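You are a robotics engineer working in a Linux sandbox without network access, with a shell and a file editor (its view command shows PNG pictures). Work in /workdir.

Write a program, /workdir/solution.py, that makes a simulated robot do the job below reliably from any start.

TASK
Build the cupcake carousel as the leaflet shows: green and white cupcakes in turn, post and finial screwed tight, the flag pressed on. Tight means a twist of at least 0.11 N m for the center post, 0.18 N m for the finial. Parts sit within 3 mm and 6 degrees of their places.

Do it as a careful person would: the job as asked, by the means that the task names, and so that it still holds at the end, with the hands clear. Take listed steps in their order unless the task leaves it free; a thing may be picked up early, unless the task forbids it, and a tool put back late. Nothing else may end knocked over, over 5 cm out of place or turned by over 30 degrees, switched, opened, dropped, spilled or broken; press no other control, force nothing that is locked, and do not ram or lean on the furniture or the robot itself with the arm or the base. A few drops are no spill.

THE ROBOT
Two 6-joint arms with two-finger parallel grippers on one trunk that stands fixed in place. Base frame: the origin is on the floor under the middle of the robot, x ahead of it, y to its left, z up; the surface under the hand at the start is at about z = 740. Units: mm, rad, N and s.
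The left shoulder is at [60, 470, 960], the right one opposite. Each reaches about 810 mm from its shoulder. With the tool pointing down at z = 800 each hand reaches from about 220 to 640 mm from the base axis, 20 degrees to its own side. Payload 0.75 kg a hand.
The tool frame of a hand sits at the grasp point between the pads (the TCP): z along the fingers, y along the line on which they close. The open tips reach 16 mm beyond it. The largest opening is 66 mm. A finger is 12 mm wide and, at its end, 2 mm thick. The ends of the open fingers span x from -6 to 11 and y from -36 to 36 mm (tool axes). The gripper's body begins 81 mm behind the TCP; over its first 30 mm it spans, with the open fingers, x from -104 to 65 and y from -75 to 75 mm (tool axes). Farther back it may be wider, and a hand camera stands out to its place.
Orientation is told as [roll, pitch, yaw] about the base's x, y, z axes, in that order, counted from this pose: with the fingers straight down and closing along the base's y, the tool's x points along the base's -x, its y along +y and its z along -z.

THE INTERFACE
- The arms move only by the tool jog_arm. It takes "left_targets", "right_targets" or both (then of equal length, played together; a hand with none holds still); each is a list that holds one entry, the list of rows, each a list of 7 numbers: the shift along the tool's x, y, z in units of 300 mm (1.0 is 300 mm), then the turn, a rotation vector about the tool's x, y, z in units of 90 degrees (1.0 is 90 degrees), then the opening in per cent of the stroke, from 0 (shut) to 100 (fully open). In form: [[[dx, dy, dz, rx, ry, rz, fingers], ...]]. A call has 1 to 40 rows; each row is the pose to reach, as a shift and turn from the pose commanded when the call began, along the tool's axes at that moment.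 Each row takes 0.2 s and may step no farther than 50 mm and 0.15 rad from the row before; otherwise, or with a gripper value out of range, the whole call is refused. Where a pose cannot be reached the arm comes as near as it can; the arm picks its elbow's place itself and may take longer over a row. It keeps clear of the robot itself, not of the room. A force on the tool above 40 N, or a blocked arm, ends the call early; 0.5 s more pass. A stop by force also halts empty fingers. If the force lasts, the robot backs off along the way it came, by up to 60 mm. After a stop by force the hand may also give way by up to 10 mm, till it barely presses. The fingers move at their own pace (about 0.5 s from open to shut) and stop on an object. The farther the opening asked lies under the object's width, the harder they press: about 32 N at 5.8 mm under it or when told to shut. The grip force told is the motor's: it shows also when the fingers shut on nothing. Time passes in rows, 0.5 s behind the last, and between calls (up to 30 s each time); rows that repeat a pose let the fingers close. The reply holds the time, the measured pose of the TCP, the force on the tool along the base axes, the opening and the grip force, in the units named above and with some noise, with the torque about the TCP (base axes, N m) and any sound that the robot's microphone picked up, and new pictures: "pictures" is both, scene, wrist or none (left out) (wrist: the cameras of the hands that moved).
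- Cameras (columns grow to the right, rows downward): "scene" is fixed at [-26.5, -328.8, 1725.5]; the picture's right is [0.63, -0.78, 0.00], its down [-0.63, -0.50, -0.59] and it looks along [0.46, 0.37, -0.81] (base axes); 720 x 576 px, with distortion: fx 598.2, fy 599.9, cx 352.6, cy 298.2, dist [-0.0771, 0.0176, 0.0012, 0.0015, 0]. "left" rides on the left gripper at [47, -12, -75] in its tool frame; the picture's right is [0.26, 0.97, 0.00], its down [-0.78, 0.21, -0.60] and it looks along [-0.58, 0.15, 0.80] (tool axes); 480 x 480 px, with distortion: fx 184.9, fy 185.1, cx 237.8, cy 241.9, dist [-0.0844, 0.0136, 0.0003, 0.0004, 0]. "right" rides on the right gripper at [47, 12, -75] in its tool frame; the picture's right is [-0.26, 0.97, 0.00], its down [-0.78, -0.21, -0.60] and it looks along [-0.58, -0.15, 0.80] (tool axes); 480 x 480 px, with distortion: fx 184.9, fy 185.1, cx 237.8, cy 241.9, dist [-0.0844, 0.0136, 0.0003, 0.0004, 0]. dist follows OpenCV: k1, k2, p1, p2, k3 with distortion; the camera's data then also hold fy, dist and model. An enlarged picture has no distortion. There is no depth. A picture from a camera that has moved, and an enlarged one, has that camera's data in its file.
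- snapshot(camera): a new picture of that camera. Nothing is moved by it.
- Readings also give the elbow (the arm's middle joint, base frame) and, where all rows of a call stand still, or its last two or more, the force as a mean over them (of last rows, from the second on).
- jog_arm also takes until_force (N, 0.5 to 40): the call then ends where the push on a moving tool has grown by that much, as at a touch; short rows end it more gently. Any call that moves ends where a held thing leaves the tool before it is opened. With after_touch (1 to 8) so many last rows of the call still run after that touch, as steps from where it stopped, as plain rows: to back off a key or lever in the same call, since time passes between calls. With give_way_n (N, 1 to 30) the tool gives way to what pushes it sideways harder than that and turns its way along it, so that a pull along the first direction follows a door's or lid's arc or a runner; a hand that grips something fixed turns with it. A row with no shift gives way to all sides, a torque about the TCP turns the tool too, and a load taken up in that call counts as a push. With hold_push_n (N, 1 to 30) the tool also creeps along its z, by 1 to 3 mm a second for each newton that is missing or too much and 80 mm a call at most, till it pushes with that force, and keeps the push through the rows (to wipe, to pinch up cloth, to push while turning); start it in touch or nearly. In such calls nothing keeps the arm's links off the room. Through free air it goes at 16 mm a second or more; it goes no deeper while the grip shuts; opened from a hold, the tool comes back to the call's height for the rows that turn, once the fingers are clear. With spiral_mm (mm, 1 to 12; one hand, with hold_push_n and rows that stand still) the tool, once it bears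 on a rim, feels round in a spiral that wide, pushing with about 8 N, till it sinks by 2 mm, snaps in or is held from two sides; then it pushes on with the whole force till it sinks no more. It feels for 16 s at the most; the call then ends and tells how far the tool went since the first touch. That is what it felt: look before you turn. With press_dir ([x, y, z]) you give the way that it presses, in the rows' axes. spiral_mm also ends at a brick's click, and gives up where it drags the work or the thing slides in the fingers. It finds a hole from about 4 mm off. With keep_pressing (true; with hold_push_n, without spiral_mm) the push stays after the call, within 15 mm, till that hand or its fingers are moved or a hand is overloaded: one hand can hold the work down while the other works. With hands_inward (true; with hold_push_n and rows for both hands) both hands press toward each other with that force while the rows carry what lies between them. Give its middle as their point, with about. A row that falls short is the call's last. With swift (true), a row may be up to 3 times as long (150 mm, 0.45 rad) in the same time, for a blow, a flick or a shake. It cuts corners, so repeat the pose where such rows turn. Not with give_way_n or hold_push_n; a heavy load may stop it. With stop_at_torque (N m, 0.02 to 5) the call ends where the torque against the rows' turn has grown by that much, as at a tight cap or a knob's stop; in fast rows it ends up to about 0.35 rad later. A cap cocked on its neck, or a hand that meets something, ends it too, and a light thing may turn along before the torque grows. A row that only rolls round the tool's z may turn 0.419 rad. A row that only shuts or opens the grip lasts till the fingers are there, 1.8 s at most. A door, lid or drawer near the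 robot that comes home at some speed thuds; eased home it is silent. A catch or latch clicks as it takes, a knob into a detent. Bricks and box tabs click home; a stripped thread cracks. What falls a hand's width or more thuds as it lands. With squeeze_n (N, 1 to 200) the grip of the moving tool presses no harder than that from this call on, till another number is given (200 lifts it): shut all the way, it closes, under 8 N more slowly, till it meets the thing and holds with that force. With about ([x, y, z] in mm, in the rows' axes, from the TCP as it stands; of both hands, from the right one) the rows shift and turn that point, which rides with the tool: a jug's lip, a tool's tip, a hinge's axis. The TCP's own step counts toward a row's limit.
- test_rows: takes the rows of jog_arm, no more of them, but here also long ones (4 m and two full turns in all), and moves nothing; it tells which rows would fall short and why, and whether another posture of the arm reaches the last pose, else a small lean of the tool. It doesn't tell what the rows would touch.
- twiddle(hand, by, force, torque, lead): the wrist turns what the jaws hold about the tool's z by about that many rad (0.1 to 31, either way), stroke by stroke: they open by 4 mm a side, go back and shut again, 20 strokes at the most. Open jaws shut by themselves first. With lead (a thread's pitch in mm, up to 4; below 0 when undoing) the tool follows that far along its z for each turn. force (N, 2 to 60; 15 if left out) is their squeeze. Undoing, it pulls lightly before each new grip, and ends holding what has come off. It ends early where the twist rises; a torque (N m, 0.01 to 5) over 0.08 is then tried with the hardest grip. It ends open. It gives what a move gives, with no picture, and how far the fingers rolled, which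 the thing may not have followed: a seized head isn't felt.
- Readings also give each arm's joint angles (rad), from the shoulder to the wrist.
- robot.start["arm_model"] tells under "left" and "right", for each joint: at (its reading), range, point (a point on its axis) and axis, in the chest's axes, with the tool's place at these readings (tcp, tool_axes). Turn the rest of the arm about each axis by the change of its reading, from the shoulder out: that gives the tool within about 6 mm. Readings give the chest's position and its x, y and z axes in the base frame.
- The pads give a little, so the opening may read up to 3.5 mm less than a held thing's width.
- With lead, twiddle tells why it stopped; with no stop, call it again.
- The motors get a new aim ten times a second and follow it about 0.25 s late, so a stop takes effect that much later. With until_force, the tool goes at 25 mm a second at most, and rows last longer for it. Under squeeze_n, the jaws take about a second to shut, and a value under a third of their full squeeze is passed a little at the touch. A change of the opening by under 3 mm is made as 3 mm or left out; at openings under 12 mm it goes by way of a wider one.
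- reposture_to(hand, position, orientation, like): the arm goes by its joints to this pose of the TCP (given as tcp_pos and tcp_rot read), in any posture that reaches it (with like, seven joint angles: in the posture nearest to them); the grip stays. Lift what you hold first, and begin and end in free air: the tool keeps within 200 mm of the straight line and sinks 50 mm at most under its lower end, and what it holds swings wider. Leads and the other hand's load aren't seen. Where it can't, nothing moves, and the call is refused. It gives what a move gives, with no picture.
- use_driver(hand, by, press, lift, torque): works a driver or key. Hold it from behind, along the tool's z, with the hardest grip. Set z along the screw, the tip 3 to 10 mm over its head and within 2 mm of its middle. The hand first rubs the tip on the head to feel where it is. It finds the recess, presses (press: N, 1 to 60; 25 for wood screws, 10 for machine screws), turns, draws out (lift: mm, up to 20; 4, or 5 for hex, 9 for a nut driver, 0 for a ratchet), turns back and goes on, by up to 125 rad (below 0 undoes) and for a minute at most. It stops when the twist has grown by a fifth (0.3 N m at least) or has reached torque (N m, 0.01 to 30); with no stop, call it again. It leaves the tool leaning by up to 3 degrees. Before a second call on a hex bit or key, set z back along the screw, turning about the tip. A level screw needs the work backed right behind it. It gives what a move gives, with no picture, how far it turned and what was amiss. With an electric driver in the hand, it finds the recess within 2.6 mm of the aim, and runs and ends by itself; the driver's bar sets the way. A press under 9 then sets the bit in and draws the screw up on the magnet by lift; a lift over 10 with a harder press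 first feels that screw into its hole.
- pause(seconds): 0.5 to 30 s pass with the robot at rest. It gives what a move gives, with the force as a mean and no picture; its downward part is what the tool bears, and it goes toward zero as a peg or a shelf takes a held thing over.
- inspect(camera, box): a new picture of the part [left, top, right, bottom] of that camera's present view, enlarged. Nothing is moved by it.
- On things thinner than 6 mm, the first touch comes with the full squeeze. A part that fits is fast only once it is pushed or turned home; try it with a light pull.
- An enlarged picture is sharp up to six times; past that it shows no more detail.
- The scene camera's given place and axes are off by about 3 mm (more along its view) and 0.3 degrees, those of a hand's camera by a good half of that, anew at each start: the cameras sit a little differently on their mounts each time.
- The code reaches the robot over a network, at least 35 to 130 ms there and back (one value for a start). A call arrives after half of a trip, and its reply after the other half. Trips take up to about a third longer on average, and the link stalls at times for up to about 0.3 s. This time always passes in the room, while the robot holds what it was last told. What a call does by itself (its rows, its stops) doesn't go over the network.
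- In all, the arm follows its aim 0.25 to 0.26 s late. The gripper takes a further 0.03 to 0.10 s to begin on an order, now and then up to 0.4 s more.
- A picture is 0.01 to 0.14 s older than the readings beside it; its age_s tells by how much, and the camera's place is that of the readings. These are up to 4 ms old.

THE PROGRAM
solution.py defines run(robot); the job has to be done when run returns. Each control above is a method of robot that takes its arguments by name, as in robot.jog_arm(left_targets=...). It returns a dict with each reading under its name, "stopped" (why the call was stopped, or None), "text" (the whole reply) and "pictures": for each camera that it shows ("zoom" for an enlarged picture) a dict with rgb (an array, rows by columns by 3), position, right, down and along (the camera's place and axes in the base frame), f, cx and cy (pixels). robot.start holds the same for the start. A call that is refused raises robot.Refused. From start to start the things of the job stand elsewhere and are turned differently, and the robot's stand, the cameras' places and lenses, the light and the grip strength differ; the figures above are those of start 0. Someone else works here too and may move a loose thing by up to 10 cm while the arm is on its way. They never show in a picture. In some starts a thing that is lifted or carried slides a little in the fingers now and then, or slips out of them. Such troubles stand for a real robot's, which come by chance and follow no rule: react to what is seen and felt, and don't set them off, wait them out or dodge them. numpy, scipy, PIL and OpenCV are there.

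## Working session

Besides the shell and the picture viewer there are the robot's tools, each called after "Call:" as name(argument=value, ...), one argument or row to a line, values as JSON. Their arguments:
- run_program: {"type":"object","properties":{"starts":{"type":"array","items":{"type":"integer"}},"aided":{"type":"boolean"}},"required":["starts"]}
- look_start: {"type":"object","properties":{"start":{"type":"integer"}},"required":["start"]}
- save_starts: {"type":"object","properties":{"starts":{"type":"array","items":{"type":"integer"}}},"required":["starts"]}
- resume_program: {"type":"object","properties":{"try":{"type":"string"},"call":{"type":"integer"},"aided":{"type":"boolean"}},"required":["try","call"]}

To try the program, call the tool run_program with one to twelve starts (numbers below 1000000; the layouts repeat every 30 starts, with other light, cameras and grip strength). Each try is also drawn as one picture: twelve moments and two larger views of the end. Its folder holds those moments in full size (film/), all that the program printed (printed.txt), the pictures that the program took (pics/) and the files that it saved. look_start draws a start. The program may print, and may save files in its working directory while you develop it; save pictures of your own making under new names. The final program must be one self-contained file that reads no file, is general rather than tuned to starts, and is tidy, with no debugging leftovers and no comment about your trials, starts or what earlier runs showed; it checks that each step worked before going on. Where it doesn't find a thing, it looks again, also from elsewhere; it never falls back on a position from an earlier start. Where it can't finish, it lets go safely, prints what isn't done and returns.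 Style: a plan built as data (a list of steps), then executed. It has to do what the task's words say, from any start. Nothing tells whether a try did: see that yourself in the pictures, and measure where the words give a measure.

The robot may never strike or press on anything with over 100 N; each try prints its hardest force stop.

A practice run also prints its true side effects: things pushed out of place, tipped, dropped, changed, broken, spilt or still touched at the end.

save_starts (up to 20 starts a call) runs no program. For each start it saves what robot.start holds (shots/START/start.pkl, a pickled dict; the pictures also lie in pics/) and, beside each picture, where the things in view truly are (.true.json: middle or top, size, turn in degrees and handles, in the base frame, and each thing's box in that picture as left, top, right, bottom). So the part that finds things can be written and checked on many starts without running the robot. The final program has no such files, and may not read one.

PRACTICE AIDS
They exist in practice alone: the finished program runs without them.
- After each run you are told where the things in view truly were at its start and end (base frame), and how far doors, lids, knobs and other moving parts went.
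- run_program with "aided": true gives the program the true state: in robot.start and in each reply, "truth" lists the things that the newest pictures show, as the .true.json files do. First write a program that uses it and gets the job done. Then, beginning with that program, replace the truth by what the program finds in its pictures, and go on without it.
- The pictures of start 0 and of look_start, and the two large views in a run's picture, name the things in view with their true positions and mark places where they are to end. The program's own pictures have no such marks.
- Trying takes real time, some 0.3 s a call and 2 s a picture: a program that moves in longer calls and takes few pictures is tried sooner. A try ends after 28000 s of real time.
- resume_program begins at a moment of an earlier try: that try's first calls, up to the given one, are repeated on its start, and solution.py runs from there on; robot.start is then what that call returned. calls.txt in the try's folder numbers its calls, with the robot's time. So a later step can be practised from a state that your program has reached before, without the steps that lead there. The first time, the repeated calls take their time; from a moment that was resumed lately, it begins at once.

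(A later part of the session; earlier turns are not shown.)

```bash
cd /workdir && wc -l dev/*.py && cat build.sh && cat dev/a_geom.py dev/c_kin.py dev/d_parts.py
```

```text
   103 dev/a_geom.py
   288 dev/b_vision.py
    95 dev/c_kin.py
   106 dev/d_parts.py
    34 dev/dbg.py
   144 dev/e_find.py
   193 dev/f_arm.py
    32 dev/fake.py
   195 dev/g_plan.py
   300 dev/h_eyes.py
   255 dev/i_hands.py
   135 dev/j_job.py
    34 dev/mock.py
    19 dev/mont.py
    27 dev/x1.py
    49 dev/x2.py
    43 dev/x3.py
    48 dev/x4.py
    46 dev/x5.py
    52 dev/x6.py
    61 dev/x_hook.py
    49 dev/x_lib.py
    35 dev/x_lib2.py
    31 dev/x_log.py
     5 dev/x_watch.py
  2379 total
#!/bin/bash
# usage: build.sh [dev pieces...]
cd /workdir; cat dev/[a-w]_*.py > solution.py; for f in "$@"; do cat dev/$f.py >> solution.py; done; python3 -m py_compile solution.py && wc -l solution.py
import contextlib
import functools
import itertools
from dataclasses import dataclass

import cv2
import numpy as np
from scipy.spatial.transform import Rotation

# ---------------------------------------------------------------- geometry (mm and rad; poses are 4 x 4)

X, Y, Z = np.eye(3)
DEG = np.pi / 180
TOOL_DOWN = np.diag([-1.0, 1.0, -1.0])


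def length(vectors):
    return np.linalg.norm(vectors, axis=-1)


def unit(vectors):
    return vectors / length(vectors)[..., None]


def turn(vector):
    return cv2.Rodrigues(np.asarray(vector, float))[0]


def about(axis, angles):
    """Rotations about the x, y or z axis (0, 1 or 2)."""
    i, j = (axis + 1) % 3, (axis + 2) % 3
    rotations = np.zeros(np.shape(angles) + (3, 3))
    rotations[..., axis, axis] = 1
    rotations[..., i, i] = rotations[..., j, j] = np.cos(angles)
    rotations[..., j, i], rotations[..., i, j] = np.sin(angles), -np.sin(angles)
    return rotations


def frame(position=(0, 0, 0), rotation=np.eye(3)):
    pose = np.zeros(np.broadcast_shapes(np.shape(position)[:-1], rotation.shape[:-2]) + (4, 4))
    pose[..., :3, :3], pose[..., :3, 3], pose[..., 3, 3] = rotation, position, 1
    return pose


def inverse(pose):
    return frame(-pose[:3, :3].T @ pose[:3, 3], pose[:3, :3].T)


def carry(poses, points):
    """Points given in a pose's axes, in the axes that the pose is given in."""
    origin = poses[..., None, :3, 3] if poses.ndim > 2 else poses[:3, 3]
    return np.asarray(points, float) @ np.swapaxes(poses[..., :3, :3], -1, -2) + origin


def nudge(change):
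    """The pose made of a shift (first three numbers) and a turn (last three)."""
    return frame(change[:3], turn(change[3:]))


def change_of(pose):
    return np.r_[pose[:3, 3], Rotation.from_matrix(pose[:3, :3]).as_rotvec()]


def raised(pose, height):
    return frame(np.multiply.outer(height, Z)) @ pose


def spun(angles):
    return frame(rotation=about(2, angles))


def heading(vectors):
    return np.arctan2(vectors[..., 1], vectors[..., 0])


def level(angles):
    return about(2, angles)[..., 0]


def wrap(angle, period=2 * np.pi):
    return (angle + period / 2) % period - period / 2


def slant(pose):
    """The angle between a part's axis and the vertical."""
    return np.arccos(np.clip(pose[2, 2], -1, 1))


def swing(start, end):
    """The shortest rotation that takes one direction into another."""
    axis = np.cross(start, end)
    return turn(axis / max(length(axis), 1e-12) * np.arctan2(length(axis), start @ end))


def tool_axes(bearing, lean):
    """Fingers pointing down and leaning towards a bearing; they close along a level line."""
    return about(2, bearing) @ about(1, -lean) @ TOOL_DOWN


def blend(start, end, count):
    """Evenly spaced poses after start, up to end."""
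    change = change_of(inverse(start) @ end)
    return np.array([start @ nudge(change * share) for share in np.arange(1, count + 1) / count])


# ---------------------------------------------------------------- an arm's chain and bulk

UPPER_ARM, FOREARM, HAND_LENGTH = np.array([59.55, 0, 300.0]), 300.0, 199.75
FLANGE_TO_TOOL = np.array([[0, 0, 1.0], [0, 1, 0], [-1, 0, 0]])
JOINTS = [0, 1, 3, 4, 5, 6]
FULL_GAP = 66.0
EYE, GAZE = np.array([47.0, 0, -75]), np.array([-0.59, 0, 0.81])  # a hand's camera, roughly, in the tool's axes


def box_edges(middle, sizes, rotation=np.eye(3)):
    """Small balls (x, y, z, radius) along the edges of a box."""
    ticks = [np.linspace(3 - size / 2, size / 2 - 3, int(size / 16) + 2) for size in sizes]
    points = np.array(list(itertools.product(*ticks)))
    points = points[np.isclose(np.abs(points), np.array(sizes) / 2 - 3).sum(1) > 1]
    return np.c_[points @ rotation.T + middle, np.full(len(points), 4.0)]


# Balls (x, y, z, radius) in the tool's axes. A finger's y counts from its pad; the hand is the left one.
FINGER = np.array([(side * (half - size) + 2, y, z, size) for z, half, thick, size in (
    (14.5, 6, 3, 1.5), (6, 8.5, 5, 2.5), (-6, 12.5, 10, 3), (-19, 17, 14.5, 3), (-33, 22, 19, 3), (-48, 28, 22, 4))
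    for side in (-1, 1) for y in {size, thick - size}], float)
HAND = [np.vstack([box_edges((0, 0, -79.5), (40, 150, 27)), [(0, y, -80, 17) for y in (-56, -28, 0, 28, 56)]]),
        np.vstack([box_edges((-85, 0, -119), (42, 43, 26), about(1, 25 * DEG)),
                   [(-40, 0, -118, 15), (-56, 0, -122, 16), (-85, 0, -119, 17)]]),
        np.array([(0, 0, z, 36) for z in (-118, -145, -172, -200)]),
        np.vstack([box_edges((53, -14, -83), (21, 21, 20), swing(Z, unit(np.array([-0.58, 0.15, 0.8])))),
                   [(32, -8, -87, 9)]])]
STAR = unit(np.array([way for way in itertools.product((-1.0, 0, 1), repeat=3) if any(way)]))


class Kinematics:
    """One arm's chain. Angles are waist, shoulder, elbow, forearm roll, wrist and hand roll."""

    def __init__(self, start, side):
        model = start["arm_model"][side]
        self.shoulder = np.array(model["point"][1]) + np.round(start["chest position"])
        mirror = np.sign(model["axis"][0][2])
        self.signs = np.array([mirror, 1, 1, mirror, 1, mirror])
        self.low, self.high = np.array(model["range"])[JOINTS].T

    def chain(self, angles):
        """The tool's pose, with a point on each joint's axis and that axis."""
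        links = [0 * X, UPPER_ARM, 0 * X, FOREARM * X, 0 * X, HAND_LENGTH * X]
        angles = angles * self.signs - np.array([0, 0, np.pi / 2, 0, 0, 0])
        position, rotation, points, axes = self.shoulder + 0 * angles[..., :3], np.eye(3), [], []
        for joint, axis in enumerate((2, 1, 1, 0, 1, 0)):
            rotation = rotation @ about(axis, angles[..., joint])
            points.append(position)
            axes.append(rotation[..., axis] * self.signs[joint])
            position = position + rotation @ links[joint]
        return frame(position, rotation @ FLANGE_TO_TOOL), np.stack(points, -2), np.stack(axes, -2)

    def pose(self, angles):
        return self.chain(angles)[0]

    def jacobian(self, angles):
        pose, points, axes = self.chain(angles)
        return np.c_[np.cross(axes, pose[:3, 3] - points), axes].T

    def solve(self, poses):
        """Joint angles for tool poses. Out of reach, the arm is stretched and has no leeway."""
        wrist = poses[..., :3, 3] - HAND_LENGTH * poses[..., :3, 2] - self.shoulder
        upper, span, kink = length(UPPER_ARM), length(wrist), np.arctan2(UPPER_ARM[0], UPPER_ARM[2])
        rise = np.arccos(np.clip((upper ** 2 + span ** 2 - FOREARM ** 2) / (2 * upper * span), -1, 1))
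        bend = np.arccos(np.clip((span ** 2 - upper ** 2 - FOREARM ** 2) / (2 * upper * FOREARM), -1, 1))
        waist, shoulder, elbow = heading(wrist), np.arccos(wrist[..., 2] / span) - rise - kink, bend + kink
        forearm = about(2, waist) @ about(1, shoulder + elbow - np.pi / 2)
        rest = np.swapaxes(forearm, -1, -2) @ poses[..., :3, :3] @ FLANGE_TO_TOOL.T
        roll, spin = np.arctan2(rest[..., 1, 0], -rest[..., 2, 0]), np.arctan2(rest[..., 0, 1], rest[..., 0, 2])
        return np.stack([waist, shoulder, elbow, roll, np.arccos(np.clip(rest[..., 0, 0], -1, 1)), spin], -1) * self.signs

    def leeway(self, angles):
        """How far the joints are from their ends and from a stretched elbow or wrist, in rad."""
        low = np.maximum(self.low, [-2, -1.2, 0.42, -2.4, 0.17, -3])
        high = np.minimum(self.high, [2, 1.2, 2.75, 2.4, 2.2, 3])
        return np.minimum(angles - low, high - angles).min(-1)

    def travel(self, starts, ends):
        """A measure in mm of how far the hand moves between joint angles."""
        return np.maximum(length(self.pose(starts)[..., :3, 3] - self.pose(ends)[..., :3, 3]), 200 * length(ends - starts))

    def hand(self, gap):
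        """The hand's pieces as balls in the tool's axes; the camera is the last."""
        finger = FINGER + [0, gap / 2, 0, 0]
        return [piece * [1, np.sign(self.shoulder[1]), 1, 1] for piece in [finger, finger * [1, -1, 1, 1], *HAND]]

    def balls(self, angles, gap, load=np.zeros((0, 4))):
        """Middles and radii of balls that cover the forearm, the hand and what it holds."""
        poses, points, _ = self.chain(angles)
        tool = np.vstack([*self.hand(gap), load])
        shares = np.linspace(0.17, 1, 6)[:, None]
        forearm = points[..., 4:5, :] * (1 - shares) + points[..., 2:3, :] * shares
        return np.concatenate([carry(poses, tool[:, :3]), forearm], -2), np.r_[tool[:, 3], np.full(6, 42)]


# ---------------------------------------------------------------- the parts (z counts from a part's foot)

TABLE = 740.0
SIXTHS = np.arange(6) * 60 * DEG
SOCKETS, RINGS = 100 * level(SIXTHS), 67 * level(SIXTHS + 30 * DEG)


@dataclass(frozen=True, eq=False)
class Kind:
    name: str
    shape: Shape
    solids: list  # cylinders (x, y, radius, foot, top) that cover it
    probes: list  # points (x, y, z, material) that show its colours
    stand: float = TABLE  # the height of its foot where it waits
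    holds: tuple = ()  # heights at which it may be taken, each with how far beyond the TCP that point then lies
    width: float = 0.0  # its width there
    squeeze: float = 200.0
    weight: float = 0.3
    period: float = 0.0  # the turn that maps it on itself; 0 if it is round
    lying: tuple = ()  # the height of its middle and the slant of its axis when it lies on its side
    play: float = 7.0  # the room left beside each finger when it is taken


def edge(points, material, inside):
    """Marks along a line where a patch of a material ends; inside is a point of that patch."""
    points = np.array(points, float)
    middles, tangents = (points[1:] + points[:-1]) / 2, unit(np.diff(points, axis=0))
    return np.c_[middles, tangents, unit(middles - inside), np.full(len(middles), material)]


def ring(radius, height, material, offset=0.0):
    return [(x, y, height, material) for x, y, _ in radius * level(SIXTHS + offset)]


def canopy_marks():
    marks = []
    for angle, hole in zip(SIXTHS, SOCKETS + 15 * Z):
        marks.append(edge(hole + 4.6 * level(np.linspace(0, 2 * np.pi, 30)), HOLE, hole))
        border = np.linspace(86 * X + 15.3 * Z, 22 * X + 49.6 * Z, 70)
        inside = carry(spun(angle + 30 * DEG), border[35])
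        marks += [edge(carry(spun(angle + side * DEG), border), GREEN, inside) for side in (15, 45)]
    return np.vstack(marks)


def cupcake(name, frosting, cake):
    shape = Shape([(0, 0, WHITE, [(0, 0), (15.2, 0), (20.6, 22), (0, 22)]),
                   (0, 0, cake, [(0, 22), (20.6, 22), (21.1, 24.5), (19.6, 28.5), (14, 32.5), (0, 32.5)]),
                   (0, 0, frosting, [(0, 33), (15.7, 33), (17.2, 36), (15.5, 41), (4, 53), (0, 53)])],
                  roughness=0.7)
    probes = ring(7, 44, frosting) + ring(33, 0, WOOD)[::2]
    return Kind(name, shape, [(0, 0, 21, 0, 34), (0, 0, 16, 34, 53)], probes, holds=((25, 3), (26, 10)), width=42, squeeze=3.5,
                weight=0.2, lying=(19, 103 * DEG))


BASE = Kind(
    "base",
    Shape([(0, 0, WHITE, [(0, -15), (114.6, -15), (114.6, -1.5), (113.1, 0), (0, 0)])]
          + [(x, y, BRASS, [(17, 0), (19.1, 0), (22.85, 8.1), (20.45, 8.1), (17, 0), (19.1, 0)]) for x, y, _ in RINGS]
          + [(x, y, BRASS, [(0, 0), (7.65, 0), (7.65, 17.6), (6.95, 18.3), (0, 18.3)]) for x, y, _ in SOCKETS]),
    [(0, 0, 115, -20, 0)] + [(x, y, 23, 0, 8) for x, y, _ in RINGS] + [(x, y, 8, 0, 18) for x, y, _ in SOCKETS],
    ring(30, 0, WHITE) + ring(104, 0, WHITE, 30 * DEG) + ring(100, 12, BRASS) + ring(87, 5, BRASS, 30 * DEG),
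    stand=760, period=60 * DEG)
POST = Kind(
    "center post",
    Shape([(0, 0, BRASS, [(0, 0), (9.9, 0), (9.9, 153), (5.9, 153), (5.9, 173.5), (4.6, 175), (0, 175)]),
           (0, 0, STEEL, [(0, 175), (4, 175), (4, 182.4), (3.2, 183.2), (0, 183.2)])]),
    [(0, 0, 10, 0, 153), (0, 0, 6, 153, 183)], [(0, 0, z, BRASS) for z in (15, 50, 85, 120, 145, 162)],
    stand=750, holds=((135, 0), (110, 8)), width=20, weight=2.0, lying=(10, 90 * DEG))
DRUM = Kind(
    "drum",
    Shape([(0, 0, GREEN, [(0, 0), (20.8, 0), (20.8, 7), (18.5, 9), (0, 9)]),
           (0, 0, MIRROR, [(0, 9), (19.5, 9), (19.5, 111), (0, 111)]),
           (0, 0, GREEN, [(0, 111), (18.5, 111), (20.8, 113), (20.8, 120), (0, 120)])]),
    [(0, 0, 21, 0, 120)], ring(16, 119, GREEN) + ring(19, 4, GREEN)[::2],
    holds=((95, 0), (60, 4), (110, 8)), width=40, squeeze=20, weight=0.8, lying=(21, 90 * DEG))
GREEN_CUPCAKE, WHITE_CUPCAKE = cupcake("green cupcake", GREEN, CAKE), cupcake("white cupcake", WHITE, DARK)
POLE = Kind(
    "pole",
    Shape([(0, 0, BRASS, [(0, 0), (1, 0), (2.6, 1.3), (3.5, 4), (3.5, 16), (5.65, 16), (5.65, 116), (3.5, 116),
                          (3.5, 128), (2.6, 130.7), (1, 132), (0, 132)])]),
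    [(0, 0, 6, 0, 132)], [(0, 0, z, BRASS) for z in (25, 45, 65, 85, 105, 120)],
    stand=744, holds=((100, 3), (80, 12)), width=11.5, weight=0.5, lying=(6, 90 * DEG))
CANOPY = Kind(
    "canopy",
    Shape([(0, 0, WHITE, [(0, 12), (115.3, 12), (115.3, 15), (88, 15), (17.8, 50), (0, 50)]),
           (0, 0, BRASS, [(0, 50), (17.8, 50), (17.8, 68), (0, 68)])], canopy_marks()),
    [(0, 0, 116, 0, 16), (0, 0, 82, 16, 24), (0, 0, 66, 24, 32), (0, 0, 50, 32, 40), (0, 0, 34, 40, 47),
     (0, 0, 18, 47, 68)],
    [(0, 0, 62, BRASS)] * 2 + ring(68, 25, GREEN, 30 * DEG) + ring(68, 25, WHITE) + ring(105, 15, WHITE, 30 * DEG),
    holds=((61, 8),), width=36, weight=2.0, period=60 * DEG)
FINIAL = Kind(
    "finial",
    Shape([(0, 0, BRASS, [(0, 0), (13.1, 0), (13.1, 8.9), (10.2, 9.4), (10.2, 10.1), (11.9, 11.6), (13.6, 14.7),
                          (13.6, 17.5), (11.6, 22.4), (2.5, 26.6), (2.5, 35), (1.3, 36.8), (0, 36.8)])]),
    [(0, 0, 13.5, 0, 24), (0, 0, 3, 24, 37)], [(0, 0, 12, BRASS)] + ring(8, 5, BRASS)[::2] + ring(8, 17, BRASS)[1::2],
    holds=((16, 7),), width=27, weight=0.6, lying=(14, 83 * DEG))
FLAG = Kind(
    "flag",
    Shape([(0, 0, WHITE, [(0, 0), (6.5, 0), (6.5, 15), (2.1, 17), (2.1, 55), (3, 57), (1.2, 60), (0, 60)])],
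          np.vstack([edge(np.linspace(root, (37, 0, 45), 35), ORANGE, (14, 0, 45)) for root in ((3, 0, 55), (3, 0, 35))])),
    [(0, 0, 6.5, 0, 17), (0, 0, 3, 17, 60), (10, 0, 5, 37, 54), (20, 0, 5, 40, 51), (32, 0, 5, 43, 48)],
    [(0, 0, 11, WHITE), (8, 0, 45, ORANGE), (0, 0, 6, WHITE), (16, 0, 45, ORANGE)] + ring(16, 0, WOOD)[::2],
    stand=750, holds=((11, 9), (9, 12)), width=13, weight=0.1, period=2 * np.pi, lying=(5, 94 * DEG))
STOCK = {CANOPY: 1, DRUM: 1, POST: 1, POLE: 6, GREEN_CUPCAKE: 3, WHITE_CUPCAKE: 3, FLAG: 1, FINIAL: 1}
```

```bash
cd /workdir && cat dev/b_vision.py
```

```text
# ---------------------------------------------------------------- pictures and outlines

BRASS, WHITE, GREEN, STEEL, HOLE, CAKE, DARK, ORANGE, WOOD, MIRROR, NOTHING = range(11)


class Shape:
    """Turned pieces (x, y, material, [(radius, height), ...]) and marks drawn on them, true to so many mm."""

    def __init__(self, pieces, marks=np.zeros((0, 10)), roughness=0.25):
        faces, rims = [], []
        for x, y, material, profile in pieces:
            profile = np.array(profile, float)
            steps = np.diff(profile, axis=0)
            normals = unit(np.c_[steps[:, 1], -steps[:, 0]])
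            for (r0, z0), (r1, z1) in zip(profile, profile[1:]):
                faces.append((x, y, r0, z0, r1, z1 + 0.01 * (z1 == z0), material))
            for k in range(1, len(profile) - 1):
                rims.append((x, y, *profile[k], *normals[k - 1], *normals[k], material))
        self.faces, self.rims, self.marks, self.roughness = np.array(faces), np.array(rims), marks, roughness
        self.middle = Z * (self.faces[:, 3].min() + self.faces[:, 3].max()) / 2
        self.radius = np.hypot(self.faces[:, 2].max(), np.ptp(self.faces[:, 3]) / 2)

    def cast(self, eye, rays):
        """Distance and material of the first surface along each unit ray."""
        x, y, r0, z0, r1, z1, material = self.faces.T
        slope = (r1 - r0) / (z1 - z0)
        ex, ey, er = eye[0] - x, eye[1] - y, r0 + slope * (eye[2] - z0)
        dx, dy, dz = rays.T[:, :, None]
        a = dx * dx + dy * dy - (slope * dz) ** 2
        b = dx * ex + dy * ey - slope * dz * er
        square = b * b - a * (ex * ex + ey * ey - er * er)
        root = np.sqrt(np.maximum(square, 0))
        nearest = np.full(a.shape, np.inf)
        for distance in ((-b - root) / a, (-b + root) / a):
            z = eye[2] + distance * dz
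            hit = (square > 0) & (distance > 0) & ((z - z0) * (z - z1) <= 0)
            nearest = np.where(hit, np.minimum(nearest, distance), nearest)
        distance = nearest.min(1)
        return distance, np.where(np.isfinite(distance), material[nearest.argmin(1)], NOTHING)

    def outline(self, eye, spacing):
        """Rows of point, tangent, outward direction and material along the silhouette, so many rad apart."""
        def spread(table, spans, middles, least):
            counts = np.clip(np.round(spans / (spacing * length(middles - eye))), least, 150).astype(int)
            owner = np.repeat(np.arange(len(table)), counts)
            return table[owner].T, (np.arange(len(owner)) - (np.cumsum(counts) - counts)[owner] + 0.5) / counts[owner]

        walls = self.faces[self.faces[:, 5] > self.faces[:, 3]]
        (x, y, r0, z0, r1, z1, material), share = spread(walls, length(walls[:, 4:6] - walls[:, 2:4]),
                                                         walls[:, [0, 1, 3]], 0)
        axis = np.c_[x, y, z0]
        cosine = (r0 + (eye[2] - z0) * (r1 - r0) / (z1 - z0)) / length((eye - axis)[:, :2])
        rows = [self.marks[::max(1, int(spacing * length(eye)))]]
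        for side in (-1, 1):
            out = level(heading(eye - axis) + side * np.arccos(np.clip(cosine, -1, 1)))
            up = out * (r1 - r0)[:, None] + np.outer(z1 - z0, Z)
            normal = out * (z1 - z0)[:, None] - np.outer(r1 - r0, Z)
            rows.append(np.c_[axis + out * r0[:, None] + up * share[:, None], unit(up), unit(normal),
                              material][np.abs(cosine) < 1])
        (x, y, r, z, out0, up0, out1, up1, material), share = spread(self.rims, 2 * np.pi * self.rims[:, 2],
                                                                     self.rims[:, [0, 1, 3]], 8)
        out = level(2 * np.pi * share)
        points = np.c_[x, y, z] + out * r[:, None]
        below, above = out * out0[:, None] + np.outer(up0, Z), out * out1[:, None] + np.outer(up1, Z)
        seen = ((eye - points) * below).sum(1) * ((eye - points) * above).sum(1) < 0
        rows = np.vstack(rows + [np.c_[points, np.cross(Z, out), unit(below + above), material][seen]])
        return rows[rows[:, 9] != MIRROR]


def ramp(values, low, high):
    return np.clip((values - low) / (high - low), 0, 1)


class View:
    """A picture, its camera model, and maps of how much each pixel looks like a material."""

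    def __init__(self, picture, camera):
        self.camera, self.angles, self.change = camera, camera.arm.angles if camera.arm else None, np.zeros(6)
        self.focal = np.array([picture["f"], picture.get("fy", picture["f"])])
        self.centre = np.array([picture["cx"], picture["cy"]])
        self.distortion = np.array(picture.get("dist", np.zeros(5)), float)
        self.size = np.array(picture["rgb"].shape[1::-1])
        self.rgb = cv2.GaussianBlur(np.uint8(picture["rgb"]), (0, 0), 0.8)
        self.open = np.pad(np.ones(self.size[::-1] - 8, np.uint8), 4)
        self.maps = {}

    @property
    def pose(self):
        return self.camera.pose_at(self.angles) @ nudge(self.change)

    def freedom(self, shift, tilt):
        """How far its pose may be off, as an unknown of a fit."""
        return self.change, [shift] * 3 + [tilt] * 3

    def map(self, material, absolute=False):
        """In thousandths: a map that falls across a material's edge or, if absolute, is 1 on it and else 0."""
        if (material, absolute) not in self.maps:
            red, green, blue = cv2.split(np.log(self.rgb / np.float32(self.camera.tint) + 4))
            warm, leafy, yellow = red - blue, green - red, green - blue
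            falling = {
                BRASS: lambda: np.minimum(warm, 1.8) + 0.5 * np.minimum(leafy + 0.3, 0),
                WHITE: lambda: 0.7 * blue - 0.6 * np.abs(warm) - 0.6 * np.abs(leafy),
                GREEN: lambda: 1.2 * np.clip(leafy, -0.1, 0.9),
                STEEL: lambda: -np.abs(warm),
                HOLE: lambda: -0.7 * green,
                CAKE: lambda: 0.6 * green + yellow,
                DARK: lambda: -0.7 * green,
                ORANGE: lambda: 0.5 * warm - leafy,
            }
            showing = {
                BRASS: lambda: ramp(yellow, 0.45, 0.75) * ramp(leafy, 0.15, 0) * ramp(leafy, -0.9, -0.65),
                WHITE: lambda: ramp(np.abs(warm) + np.abs(leafy), 0.45, 0.25) * ramp(green, 4.4, 4.8),
                GREEN: lambda: ramp(leafy, 0.2, 0.5),
                ORANGE: lambda: ramp(leafy, -0.45, -0.7) * ramp(warm, 0.9, 1.3),
                WOOD: lambda: ramp(warm, 0.2, 0.35) * ramp(leafy, -0.05, -0.15) * ramp(yellow, 0.7, 0.5),
            }
            self.maps[material, absolute] = np.int16(1000 * (showing if absolute else falling)[material]())
        return self.maps[material, absolute]

    def pixels(self, points):
        """Pixels of points given in the camera's own axes."""
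        flat = np.clip(points[..., :2] / np.maximum(points[..., 2:], 1.0), -9, 9)
        if self.distortion.any():
            k1, k2, p1, p2, _ = self.distortion
            x, y = flat[..., 0], flat[..., 1]
            r2 = x * x + y * y
            gain = 1 + k1 * r2 + k2 * r2 * r2
            flat = np.stack([x * gain + 2 * p1 * x * y + p2 * (r2 + 2 * x * x),
                             y * gain + p1 * (r2 + 2 * y * y) + 2 * p2 * x * y], -1)
        return flat * self.focal + self.centre

    def project(self, points):
        return self.pixels(carry(inverse(self.pose), points))

    def sharpness(self, point):
        """Pixels for each mm at a point; 0 if it is hidden."""
        return self.sees(self.project([point]))[0] * self.focal[0] / length(point - self.pose[:3, 3])

    def mask(self, body, image=None):
        """Leaves out the pixels in which the hull of these points shows."""
        local = carry(inverse(self.pose), body)
        local = local[local[:, 2] > 6]
        if len(local) > 2:
            flat = local[:, :2] / local[:, 2:]
            flat /= np.maximum(length(flat) / 4, 1)[:, None]
            hull = cv2.convexHull(np.float32(flat))[:, 0]
            border = np.linspace(hull, np.roll(hull, -1, 0), 6, axis=1).reshape(-1, 2)
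            outline = np.int32(self.pixels(100 * np.c_[border, np.ones(len(border))]))
            cv2.fillPoly(self.open if image is None else image, [outline], 0)

    def sees(self, pixels, image=None):
        column, row = np.clip(pixels, 0, self.size - 1).astype(int).T
        return (self.open if image is None else image)[row, column].T > 0

    @staticmethod
    def sample(image, pixels):
        count = pixels.size // 2
        grid = np.resize(np.float32(pixels), (count // 1000 + 1, 1000, 2))
        values = cv2.remap(image, grid, None, cv2.INTER_LINEAR, borderMode=cv2.BORDER_REPLICATE)
        return np.float32(values.reshape(-1, *image.shape[2:])[:count].reshape(pixels.shape[:-1] + image.shape[2:]))


class Outline:
    """The edges that a shape should show in a view, and where the picture has them."""

    def __init__(self, view, shape, pose, others=()):
        self.view = view
        eye = inverse(pose)[:3, 3]
        rows = shape.outline(eye, (6 if shape.radius > 100 else 4) / view.focal[0])
        points = carry(pose, rows[:, :3])
        rows = rows[(points[:, 2] > 8) & view.sees(view.pixels(points))]
        rays = rows[:, :3] - eye
        across = unit(np.cross(rays, rows[:, 3:6]))
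        across *= np.sign((across * rows[:, 6:9]).sum(1))[:, None]
        scale, keep = view.focal[0] / length(rays), np.ones(len(rows), bool)
        for gap in (1.0, 3.5):
            beside = unit(rays + across * (gap / scale)[:, None]) @ pose[:3, :3].T
            for other, other_pose in [(shape, pose), *others]:
                middle = carry(other_pose, other.middle)
                near = np.flatnonzero(keep & (length(np.cross(beside, middle)) < other.radius))
                if len(near):
                    back = inverse(other_pose)
                    depth, material = other.cast(back[:3, 3], beside[near] @ back[:3, :3].T)
                    keep[near] = (material != rows[near, 9]) & (depth > length(rays[near]) - 3 * gap / scale[near] - 1.5)
        self.points, self.material, self.scale = rows[keep, :3], rows[keep, 9].astype(int), scale[keep]
        self.pixels = view.pixels(carry(pose, self.points))
        motion = np.stack([view.pixels(carry(pose, self.points + 0.01 * axis)) - self.pixels for axis in (X, Y, Z)], 1)
        self.normals = unit(np.einsum("na,nab->nb", rows[keep, 3:6], motion))[:, ::-1] * [1, -1]
        self.normals *= np.sign(np.einsum("na,nab,nb->n", across[keep], motion, self.normals))[:, None]
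        gradient = np.einsum("nab,nb->na", motion, self.normals) / 0.01
        self.jacobian = np.c_[gradient, np.cross(self.points, gradient)]
        self.noise = np.hypot(0.7, shape.roughness * self.scale)
        self.misses = self.weight = np.zeros(len(self.points))
        self.reach = 3

    def search(self, millimetres):
        """Looks for each edge that near to where it should be."""
        if not len(self.points):
            return
        view = self.view
        self.reach = reach = int(np.clip(millimetres * np.median(self.scale), 3, 40))
        offsets = np.arange(-reach - 4, reach + 5.0)
        lines = self.pixels[:, None] + offsets[:, None] * self.normals[:, None]
        strips = np.array([lines + side * self.normals[:, None, ::-1] * [1, -1] for side in (-1.5, 0, 1.5)])
        looks = np.zeros(strips.shape[1:3])
        for material in np.unique(self.material):
            own = self.material == material
            looks[own] = view.sample(view.map(material), strips[:, own]).mean(0) / 1000
        drop = (looks[:, 2:-6] + looks[:, 3:-5] - looks[:, 5:-3] - looks[:, 6:-2]) / 2
        best = (np.minimum(drop, 0.4 + 0.3 * drop) * np.exp(-0.5 * (offsets[4:-4] / (reach + 1.0)) ** 2)).argmax(1)
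        rows = np.arange(len(best))
        near = view.sample(view.rgb, strips[:, rows[:, None], best[:, None] + np.arange(1, 8)]).mean(0)
        outer, contrast = near[:, -1] / view.camera.tint, (near[:, 0] - near[:, -1]) / view.camera.tint
        share = ((near / view.camera.tint - outer[:, None]) * contrast[:, None]).sum(2) / ((contrast ** 2).sum(1)[:, None] + 1)
        self.misses = -offsets[best + 4] - np.clip(np.clip(share, 0, 1).sum(1) - 3.5, -1.5, 1.5)
        on_robot = (outer.max(1) < 62) & (outer.max(1) + 6 < 1.3 * (outer.min(1) + 6))
        self.weight = ramp(drop[rows, best], 0.08, 0.28) * ~on_robot

    def matched(self):
        return float((self.weight * (np.abs(self.misses) < 2 * self.noise)).sum())

    def best_slide(self, reach):
        """The shift in the picture, of so many pixels at most, that fits the edges best."""
        step = max(1.0, reach / 14)
        grid = np.arange(-reach, reach + 0.1, step)
        slides = np.array(list(itertools.product(grid, grid)))
        total = -1e-3 * length(slides)
        for material in np.unique(self.material):
            own = np.flatnonzero(self.material == material)
            looks = cv2.GaussianBlur(self.view.map(material), (0, 0), 0.6 * step)
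            pixels, gap = self.pixels[own] + slides[:, None], (1.5 + 0.6 * step) * self.normals[own]
            drop = self.view.sample(looks, pixels - gap) - self.view.sample(looks, pixels + gap)
            total += np.clip(drop / 1000, -0.3, 0.5).sum(1)
        return slides[total.argmax()]


def fit(views, parts, unknowns, reaches, others=()):
    """Lays the parts' outlines on the views' edges by changing the unknowns in place.

    An unknown is a vector that the poses depend on, with its likely size. The outlines are searched within each
    reach (mm) in turn. Returns them, by view and part.
    """
    sizes = np.concatenate([size for _, size in unknowns]).astype(float)
    free = np.flatnonzero(sizes)
    values = np.concatenate([vector for vector, _ in unknowns])

    def poses_at(values, things):
        for (vector, _), piece in zip(unknowns, np.split(values, np.cumsum([len(v) for v, _ in unknowns]))):
            vector[:] = piece
        return np.array([inverse(view.pose) for view in views])[:, None] @ np.array([thing.pose for thing in things])

    def effect(index):
        step = back @ poses_at(values + 1e-3 * sizes * (np.arange(len(sizes)) == index), parts)
        return 1e3 * step[..., [0, 1, 2, 2, 0, 1], [3, 3, 3, 1, 2, 0]]

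    back = np.linalg.inv(poses_at(values, parts))
    effects = np.stack([effect(index) for index in free], -1)
    things = list(parts) + [other for other in others if other not in parts]
    for reach in reaches:
        outlines = np.empty((len(views), len(parts)), object)
        for row, poses in enumerate(poses_at(values, things)):
            placed = [(thing.kind.shape, pose) for thing, pose in zip(things, poses)]
            for column in range(len(parts)):
                outline = outlines[row, column] = Outline(views[row], *placed[column],
                                                          placed[:column] + placed[column + 1:])
                outline.search(reach)
        for strictness in (1, 2, 4):
            curvature, slope, jacobians = np.eye(len(free)), values[free] / sizes[free], []
            for outline, effect_on in zip(outlines.flat, effects.reshape(-1, 6, len(free))):
                tolerance = np.maximum(outline.reach / strictness, 1.2 * outline.noise)
                weight = outline.weight / (1 + (outline.misses / tolerance) ** 2) ** 2
                weight /= np.maximum(outline.noise, outline.reach / 4) ** 2 * (1 + outline.weight.sum() / 40)
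                jacobians.append(outline.jacobian @ effect_on)
                curvature += (jacobians[-1].T * weight) @ jacobians[-1]
                slope += (jacobians[-1].T * weight) @ outline.misses
            step = -np.linalg.solve(curvature, slope)
            values[free] += step * sizes[free]
            for outline, jacobian in zip(outlines.flat, jacobians):
                outline.misses = outline.misses + jacobian @ step
    poses_at(values, parts)
    return outlines


def agreement(outlines):
    """The share of the outlines' points that lie on edges of the pictures."""
    return sum(outline.matched() for outline in outlines) / (sum(len(outline.points) for outline in outlines) + 12)
```

```bash
cd /workdir && cat dev/e_find.py dev/f_arm.py
```

```text
# ---------------------------------------------------------------- finding parts

class Placed:
    """A pose that rides on a parent's and that a fit may change."""

    def __init__(self, offset=np.eye(4), parent=None):
        self.offset, self.parent, self.change = offset, parent, np.zeros(6)

    @property
    def pose(self):
        local = self.offset @ nudge(self.change)
        return local if self.parent is None else self.parent.pose @ local

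    def ride_on(self, parent, pose=None):
        pose = self.pose if pose is None else pose
        self.parent, self.change[:] = parent, 0
        self.offset = pose if parent is None else inverse(parent.pose) @ pose

    def keep_change(self):
        self.ride_on(self.parent)


class Part(Placed):
    def __init__(self, kind, pose):
        super().__init__(pose)
        self.kind, self.done = kind, False

    @property
    def lying(self):
        return slant(self.pose) > 45 * DEG

    @property
    def middle(self):
        return carry(self.pose, self.kind.shape.middle)

    def freedom(self, shift, rise=0.0, tilt=0.0, spin=0.15):
        """How far its pose may be off, as an unknown of a fit."""
        lying = self.lying and self.parent is None
        up = np.arange(3) == (np.abs(self.pose[2, :2]).argmax() if lying else 2)
        turns = np.where(up, spin, tilt + 0.05 * lying) * [1, 1, bool(self.kind.period)]
        return self.change, [*np.where(up, rise + 2 * lying, shift), *turns]

    def gap_to(self, others):
        """The room between it and other parts, roughly."""
        own = balls_of(self.kind)
        return (distances(carry(self.pose, own[:, :3]), solids_of(others)) - own[:, 3:]).min(initial=1000)

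    def hull(self):
        return carry(self.pose, np.vstack([(x, y, z) + radius * level(np.arange(12) * 30 * DEG)
                                           for x, y, radius, *ends in self.kind.solids for z in ends]))


@functools.lru_cache(None)
def balls_of(kind):
    """Balls (x, y, z, radius) that stand for a part: rings of them for a wide piece, a row for a slim one."""
    balls = []
    for x, y, radius, foot, top in kind.solids:
        inset = min(radius, (top - foot) / 2)
        heights = np.linspace(foot + inset, top - inset, int((top - foot) / (radius + 8)) + 1)
        if radius < 25:
            balls += [(x, y, z, radius) for z in heights]
        else:
            count = int(radius / 4)
            rim = (radius - 9) * level(np.arange(count) * 2 * np.pi / count)
            balls += [(x + dx, y + dy, z, 9) for z in heights for dx, dy, _ in rim]
    return np.array(balls, float)


def solids_of(parts):
    """Rows of middle, axis, radius and half length of the cylinders that cover the parts."""
    return np.array([(*carry(pose, (x, y, (foot + top) / 2)), *pose[:3, 2], radius, (top - foot) / 2)
                     for part in parts for pose in [part.pose]
                     for x, y, radius, foot, top in part.kind.solids]).reshape(-1, 8)


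def distances(points, solids):
    """From each point to each cylinder; below zero inside it."""
    middles, axes = solids[:, :3], solids[:, 3:6]
    along = points @ axes.T - (middles * axes).sum(1)
    square = (points ** 2).sum(-1)[..., None] - 2 * points @ middles.T + (middles ** 2).sum(1) - along ** 2
    side, end = np.sqrt(np.maximum(square, 0)) - solids[:, 6], np.abs(along) - solids[:, 7]
    return np.hypot(np.maximum(side, 0), np.maximum(end, 0)) + np.minimum(np.maximum(side, end), 0)


def resting_poses(kind, lying):
    """The ways in which a kind may rest on the table's point (0, 0)."""
    if lying:
        height, tilt = kind.lying
        count = 12 if kind.shape.radius < 40 else 36
        sides = spun(np.array([90, -90] if kind is FLAG else [0]) * DEG)
        return (spun(np.arange(count) * 2 * np.pi / count) @ frame(Z * (TABLE + height), about(1, tilt))
                @ frame(-kind.shape.middle) @ sides[:, None]).reshape(-1, 4, 4)
    count = {0: 1, 60 * DEG: 8}.get(kind.period, 18)
    return spun(np.arange(count) * kind.period / count) @ frame(Z * kind.stand)


def likeness(views, fresh, kind, rest, places):
    """How well the colours fit a kind at each of these places, from 0 to 1; only fresh pixels count."""
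    probes = [probe for probe in kind.probes if probe[3] != WOOD or slant(rest) < 0.1]
    backs = [inverse(view.pose) for view in views]
    total, alive = np.zeros(len(places)), np.arange(len(places))
    for count, (*point, material) in enumerate(probes, 1):
        votes, seen = 0.02, 0.1
        for view, back, unexplained in zip(views, backs, fresh):
            local = np.float32(carry(back, places[alive] + carry(rest, point)))
            pixels = view.pixels(local)
            weight = view.sees(pixels, unexplained) * np.minimum(view.focal[0] / length(local), 1) ** 2
            votes, seen = votes + view.sample(view.map(material, True), pixels) * weight / 1000, seen + weight
        total[alive] += votes / seen
        alive = alive[total[alive] > 0.3 * count - 0.06 * (count - 1) ** 1.2 - 0.05]
    return total / len(probes)


def find(views, kind, count, known, area, lying=False):
    """The likeliest parts of a kind that the views show in an area, besides the known ones, with their scores."""
    step = 7 if kind.shape.radius > 100 else 5
    (x0, y0), (x1, y1) = area
    places = np.array(np.meshgrid(np.arange(x0, x1, step), np.arange(y0, y1, step), 0.0)).reshape(3, -1).T
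    fresh = [view.open.copy() for view in views]
    for (view, unexplained), part in itertools.product(zip(views, fresh), known):
        view.mask(part.hull(), unexplained)
    rests = resting_poses(kind, lying)
    scores = np.array([likeness(views, fresh, kind, rest, places) for rest in rests])
    best, candidates = scores.max(0), []
    for _ in range(60):
        index = best.argmax()
        if best[index] < 0.25 or len(candidates) >= 2 * count + 5 or sum(score > 0.45 for score, _ in candidates) > count:
            break
        ways = scores[:, index].argmax() - np.arange(0, len(rests), 2 if len(rests) < 15 else len(rests) // 2)
        parts = [Part(kind, frame(places[index]) @ rests[way]) for way in ways]
        if parts[0].gap_to(known) > -8:
            sharpest = sorted(views, key=lambda view: -view.sharpness(places[index] + TABLE * Z))[:6]
            rated = [(agreement(fit(sharpest, [part], [part.freedom(8)], (7, 3, 2), known)[:, 0]), part) for part in parts]
            match, part = max(rated, key=lambda pair: pair[0])
            candidates.append((match * np.sqrt(best[index]), part))
        best[length(places - places[index]) < max(kind.solids[0][2], 14)] = 0
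    found = []
    for score, part in sorted(candidates, key=lambda pair: -pair[0]):
        if part.gap_to([*known, *(other for _, other in found)]) > -5:
            part.keep_change()
            found.append((score, part))
    return found[:count]


# ---------------------------------------------------------------- cameras and arms

class Trouble(Exception):
    """A step did not go as planned."""


class Lost(Trouble):
    """Something is not where it was."""


class Hemmed(Trouble):
    """No hand gets at a part."""


def told_pose(picture):
    axes = np.c_[picture["right"], picture["down"], picture["along"]]
    return frame(picture["position"], Rotation.from_matrix(axes).as_matrix())


class Camera:
    """The scene camera, or one that rides on an arm."""

    def __init__(self, robot, name, arm=None):
        self.robot, self.name, self.arm = robot, name, arm
        self.tint, self.errors = np.array([1.12, 1.0, 0.9]), np.zeros(6)
        self.mount = told_pose(robot.start["pictures"][name])
        if arm:
            self.mount = inverse(arm.chain.pose(arm.angles)) @ self.mount
        self.lens = View(robot.start["pictures"][name], self)

    def pose_at(self, angles):
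        return (self.arm.pose_at(angles) if self.arm else np.eye(4)) @ self.mount @ nudge(self.errors)

    def box_round(self, points):
        """The part of the picture that shows these points."""
        size = self.lens.size
        pixels = self.lens.pixels(carry(inverse(self.pose_at(self.arm and self.arm.angles)), points))
        low, high = np.clip([pixels.min(0), pixels.max(0)], 0, size)
        half = size * np.clip(((high - low) / size).max(), 1 / 6, 1) / 2
        middle = np.clip((low + high) / 2, half, size - half)
        return np.r_[middle - half, middle + half].round().astype(int).tolist()

    def shoot(self, arms, points=None):
        """A view of all there is, or an enlarged one of some points, with the arms in it left out."""
        box = None if points is None else self.box_round(points)
        if box is None or box[2] - box[0] > 0.8 * self.lens.size[0]:
            picture = self.robot.snapshot(camera=self.name)["pictures"][self.name]
        else:
            picture = self.robot.inspect(camera=self.name, box=box)["pictures"]["zoom"]
        if self.arm:
            self.arm.angles = self.arm.chain.solve(told_pose(picture) @ inverse(self.mount))
        view = View(picture, self)
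        for arm in arms:
            for body in arm.bodies(arm.angles)[:3 if arm is self.arm else None]:
                view.mask(body)
        return view


GIVE = np.array([4.0, 3.2, 2.75, 18.0, 15.0, 15.0]) / 1000  # rad for each N m on a joint
FRICTION = np.array([5.1, 4.0, 5.0, 1.8, 1.6, 5.8]) / 1000  # rad by which an unloaded joint trails its aim
NEAR_ENOUGH = np.array([1.2, 1.2, 1.5, 2.5, 2.5, 4.0]) / 1000  # a joint that is off by less is left to stick


class Arm:
    """Drives one arm along joint paths, making up for its sag, its friction and the errors of its readings."""

    def __init__(self, robot, side):
        self.robot, self.side, self.chain = robot, side, Kinematics(robot.start, side)
        self.errors, self.trim, self.drift = np.zeros(12), np.zeros(6), np.zeros(6)
        self.grip, self.load, self.opening, self.push = Placed(parent=self), None, FULL_GAP, 0.0
        self.read(robot.start)
        self.aim, self.parking, self.camera = self.angles, self.angles, Camera(robot, side, self)

    def read(self, reply):
        self.reply, self.gap = reply, reply[self.side + "_finger_gap"]
        axes = Rotation.from_euler("xyz", reply[self.side + "_tcp_rot"]).as_matrix() @ TOOL_DOWN
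        self.angles = self.chain.solve(frame(reply[self.side + "_tcp_pos"], axes))

    def footing(self):
        return frame(self.chain.shoulder) @ nudge(self.errors[6:]) @ frame(-self.chain.shoulder)

    def pose_at(self, angles):
        return self.footing() @ self.chain.pose(angles + self.errors[:6]) @ nudge(self.trim)

    @property
    def pose(self):
        return self.pose_at(self.angles)

    def solve(self, poses):
        return self.chain.solve(inverse(self.footing()) @ poses @ inverse(nudge(self.trim))) - self.errors[:6]

    def sight(self, target, bearing, lean, height):
        """Joint angles with the TCP at a height from which the hand's camera looks at a point."""
        tool = frame(rotation=tool_axes(heading(target - self.chain.shoulder) + bearing, lean))
        camera = tool @ self.camera.mount
        distance = (target[2] - height - camera[2, 3]) / camera[2, 2]
        return self.solve(frame(target - carry(camera, distance * Z)) @ tool)

    def balls(self, angles, gap=None, loaded=True):
        load = np.zeros((0, 4))
        if self.load and loaded:
            load = balls_of(self.load.kind).copy()
            load[:, :3] = carry(inverse(self.pose) @ self.load.pose, load[:, :3])
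        middles, radii = self.chain.balls(angles + self.errors[:6], self.gap if gap is None else gap, load)
        return carry(self.footing(), middles), radii

    def bodies(self, angles):
        """Points whose hulls cover the fingers, the rest of the hand and the two links."""
        joints = carry(self.footing(), self.chain.chain(angles + self.errors[:6])[1])
        pieces = [np.c_[carry(self.pose_at(angles), piece[:, :3]), piece[:, 3]] for piece in self.chain.hand(self.gap)]
        pieces += [np.c_[joints[ends], [48, 48]] for ends in ([1, 2], [2, 4])]
        return [(piece[:, None, :3] + piece[:, 3:, None] * STAR).reshape(-1, 3) for piece in pieces]

    def sag(self, angles, push=0.0):
        """How far the joints give way to the weights, and to pressing down with so many N."""
        poses, points, axes = self.chain.chain(angles)
        weights = [(7.8, points[..., 1:3, :].mean(-2), 2), (6.9, points[..., 3:5, :].mean(-2), 4),
                   (7.8, carry(poses, [(-10, 0, -120)])[..., 0, :], 6),
                   ((self.load.kind.weight if self.load else 0) - push, poses[..., :3, 3], 6)]
        return GIVE * sum(np.cross(axes, points - place[..., None, :])[..., 2] * np.expand_dims(weight, -1) / 1000
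                          * (np.arange(6) < joints) for weight, place, joints in weights)

    def lag(self):
        """How far the joints are held back by friction and by what the hand meets."""
        return self.aim + self.sag(self.angles, self.push) + self.drift - self.angles

    def settle_aim(self):
        """Gives the arm a known aim where it stands."""
        self.aim, self.push = self.angles - self.sag(self.angles), 0.0
        pose = self.chain.pose(self.aim)
        turns = Rotation.from_matrix(pose[:3, :3] @ TOOL_DOWN).as_euler("xyz")
        self.read(self.robot.reposture_to(hand=self.side, position=pose[:3, 3].tolist(), orientation=turns.tolist(),
                                          like=np.insert(self.aim, 2, 0).tolist()))

    def send(self, aims, **options):
        """Plays joint aims as rows, in as many calls as they need."""
        aims, rows = list(aims), []
        while aims:
            back, last = inverse(self.chain.pose(self.aim)), self.aim
            while aims and len(rows) < 40:
                step = change_of(inverse(self.chain.pose(last)) @ self.chain.pose(aims[0]))
                if length(step[:3]) > 46 or length(step[3:]) > 0.14:
                    aims.insert(0, (last + aims[0]) / 2)
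                    continue
                last = aims.pop(0)
                row = change_of(back @ self.chain.pose(last)) / np.repeat([300, np.pi / 2], 3)
                rows.append([*row.tolist(), float(np.clip(100 * self.opening / FULL_GAP, 0, 100))])
            self.aim = last
            self.read(self.robot.jog_arm(**{self.side + "_targets": [rows]}, pictures="none", **options))
            rows = []
            reason, short = self.reply["stopped"], "out of reach" in self.reply["text"]
            if reason or short:
                self.settle_aim()
                raise Lost(f"the {self.side} arm was stopped: {reason}") if reason else Trouble("a pose was out of reach")

    def follow(self, path, push=0.0, rest=0, **options):
        """Goes through joint angles, one a row, aiming ahead of each joint by its friction."""
        aims, there, self.push = [], self.angles, np.ravel(push)[-1]
        for angles, sag in zip(path, self.sag(np.array(path), push)):
            friction = FRICTION + 0.4 * np.abs(sag)
            ahead = angles + friction * np.clip((angles - there) / NEAR_ENOUGH, -1, 1)
            aims.append(ahead - sag - self.drift)
            there = np.clip(there, ahead - friction, ahead + friction)
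        self.send(aims + aims[-1:] * rest, **options)
        return self.angles - there

    def paced(self, corners, speed):
        """Rows along straight lines in joint space that start and end gently; speed is in mm a second."""
        corners = np.array(corners)
        dense = np.vstack([corners[:1]] + [np.linspace(a, b, 9)[1:] for a, b in zip(corners, corners[1:])])
        way = np.r_[0, np.cumsum(self.chain.travel(dense[:-1], dense[1:]) + 1e-6)]
        count = int(way[-1] / (0.2 * speed)) + 2
        steps = np.minimum(np.minimum(np.arange(count) + 1, 0.5 * (count - np.arange(count))), 2)
        return np.array([np.interp(way[-1] * np.cumsum(steps) / steps.sum(), way, joint) for joint in dense.T]).T

    def line_to(self, *poses, speed=60.0, **options):
        line = np.vstack([blend(start, end, 4) for start, end in zip([self.pose, *poses], poses)])
        return self.follow(self.paced([self.angles, *self.solve(line)], speed), **options)

    def set_fingers(self, opening, squeeze=200.0):
        """Opens or shuts the fingers while the arm keeps its aim."""
        self.opening = min(opening, FULL_GAP)
        self.send([self.aim] * (3 if opening else 8 if squeeze < 8 else 5), squeeze_n=float(squeeze))

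    def home_in(self, pose, point=np.zeros(3), within=1.0, tries=4):
        """Corrects the arm till a point (tool axes) is where this pose puts it. Returns what is left, in mm."""
        for attempt in range(tries + 1):
            miss = length(carry(self.pose, point) - carry(pose, point))
            if attempt == tries or (miss < within and length(change_of(inverse(self.pose) @ pose)[3:]) < 0.015 * within):
                return miss
            self.drift = np.clip(self.drift + 0.3 * self.follow([self.solve(pose)]), -0.008, 0.008)
```

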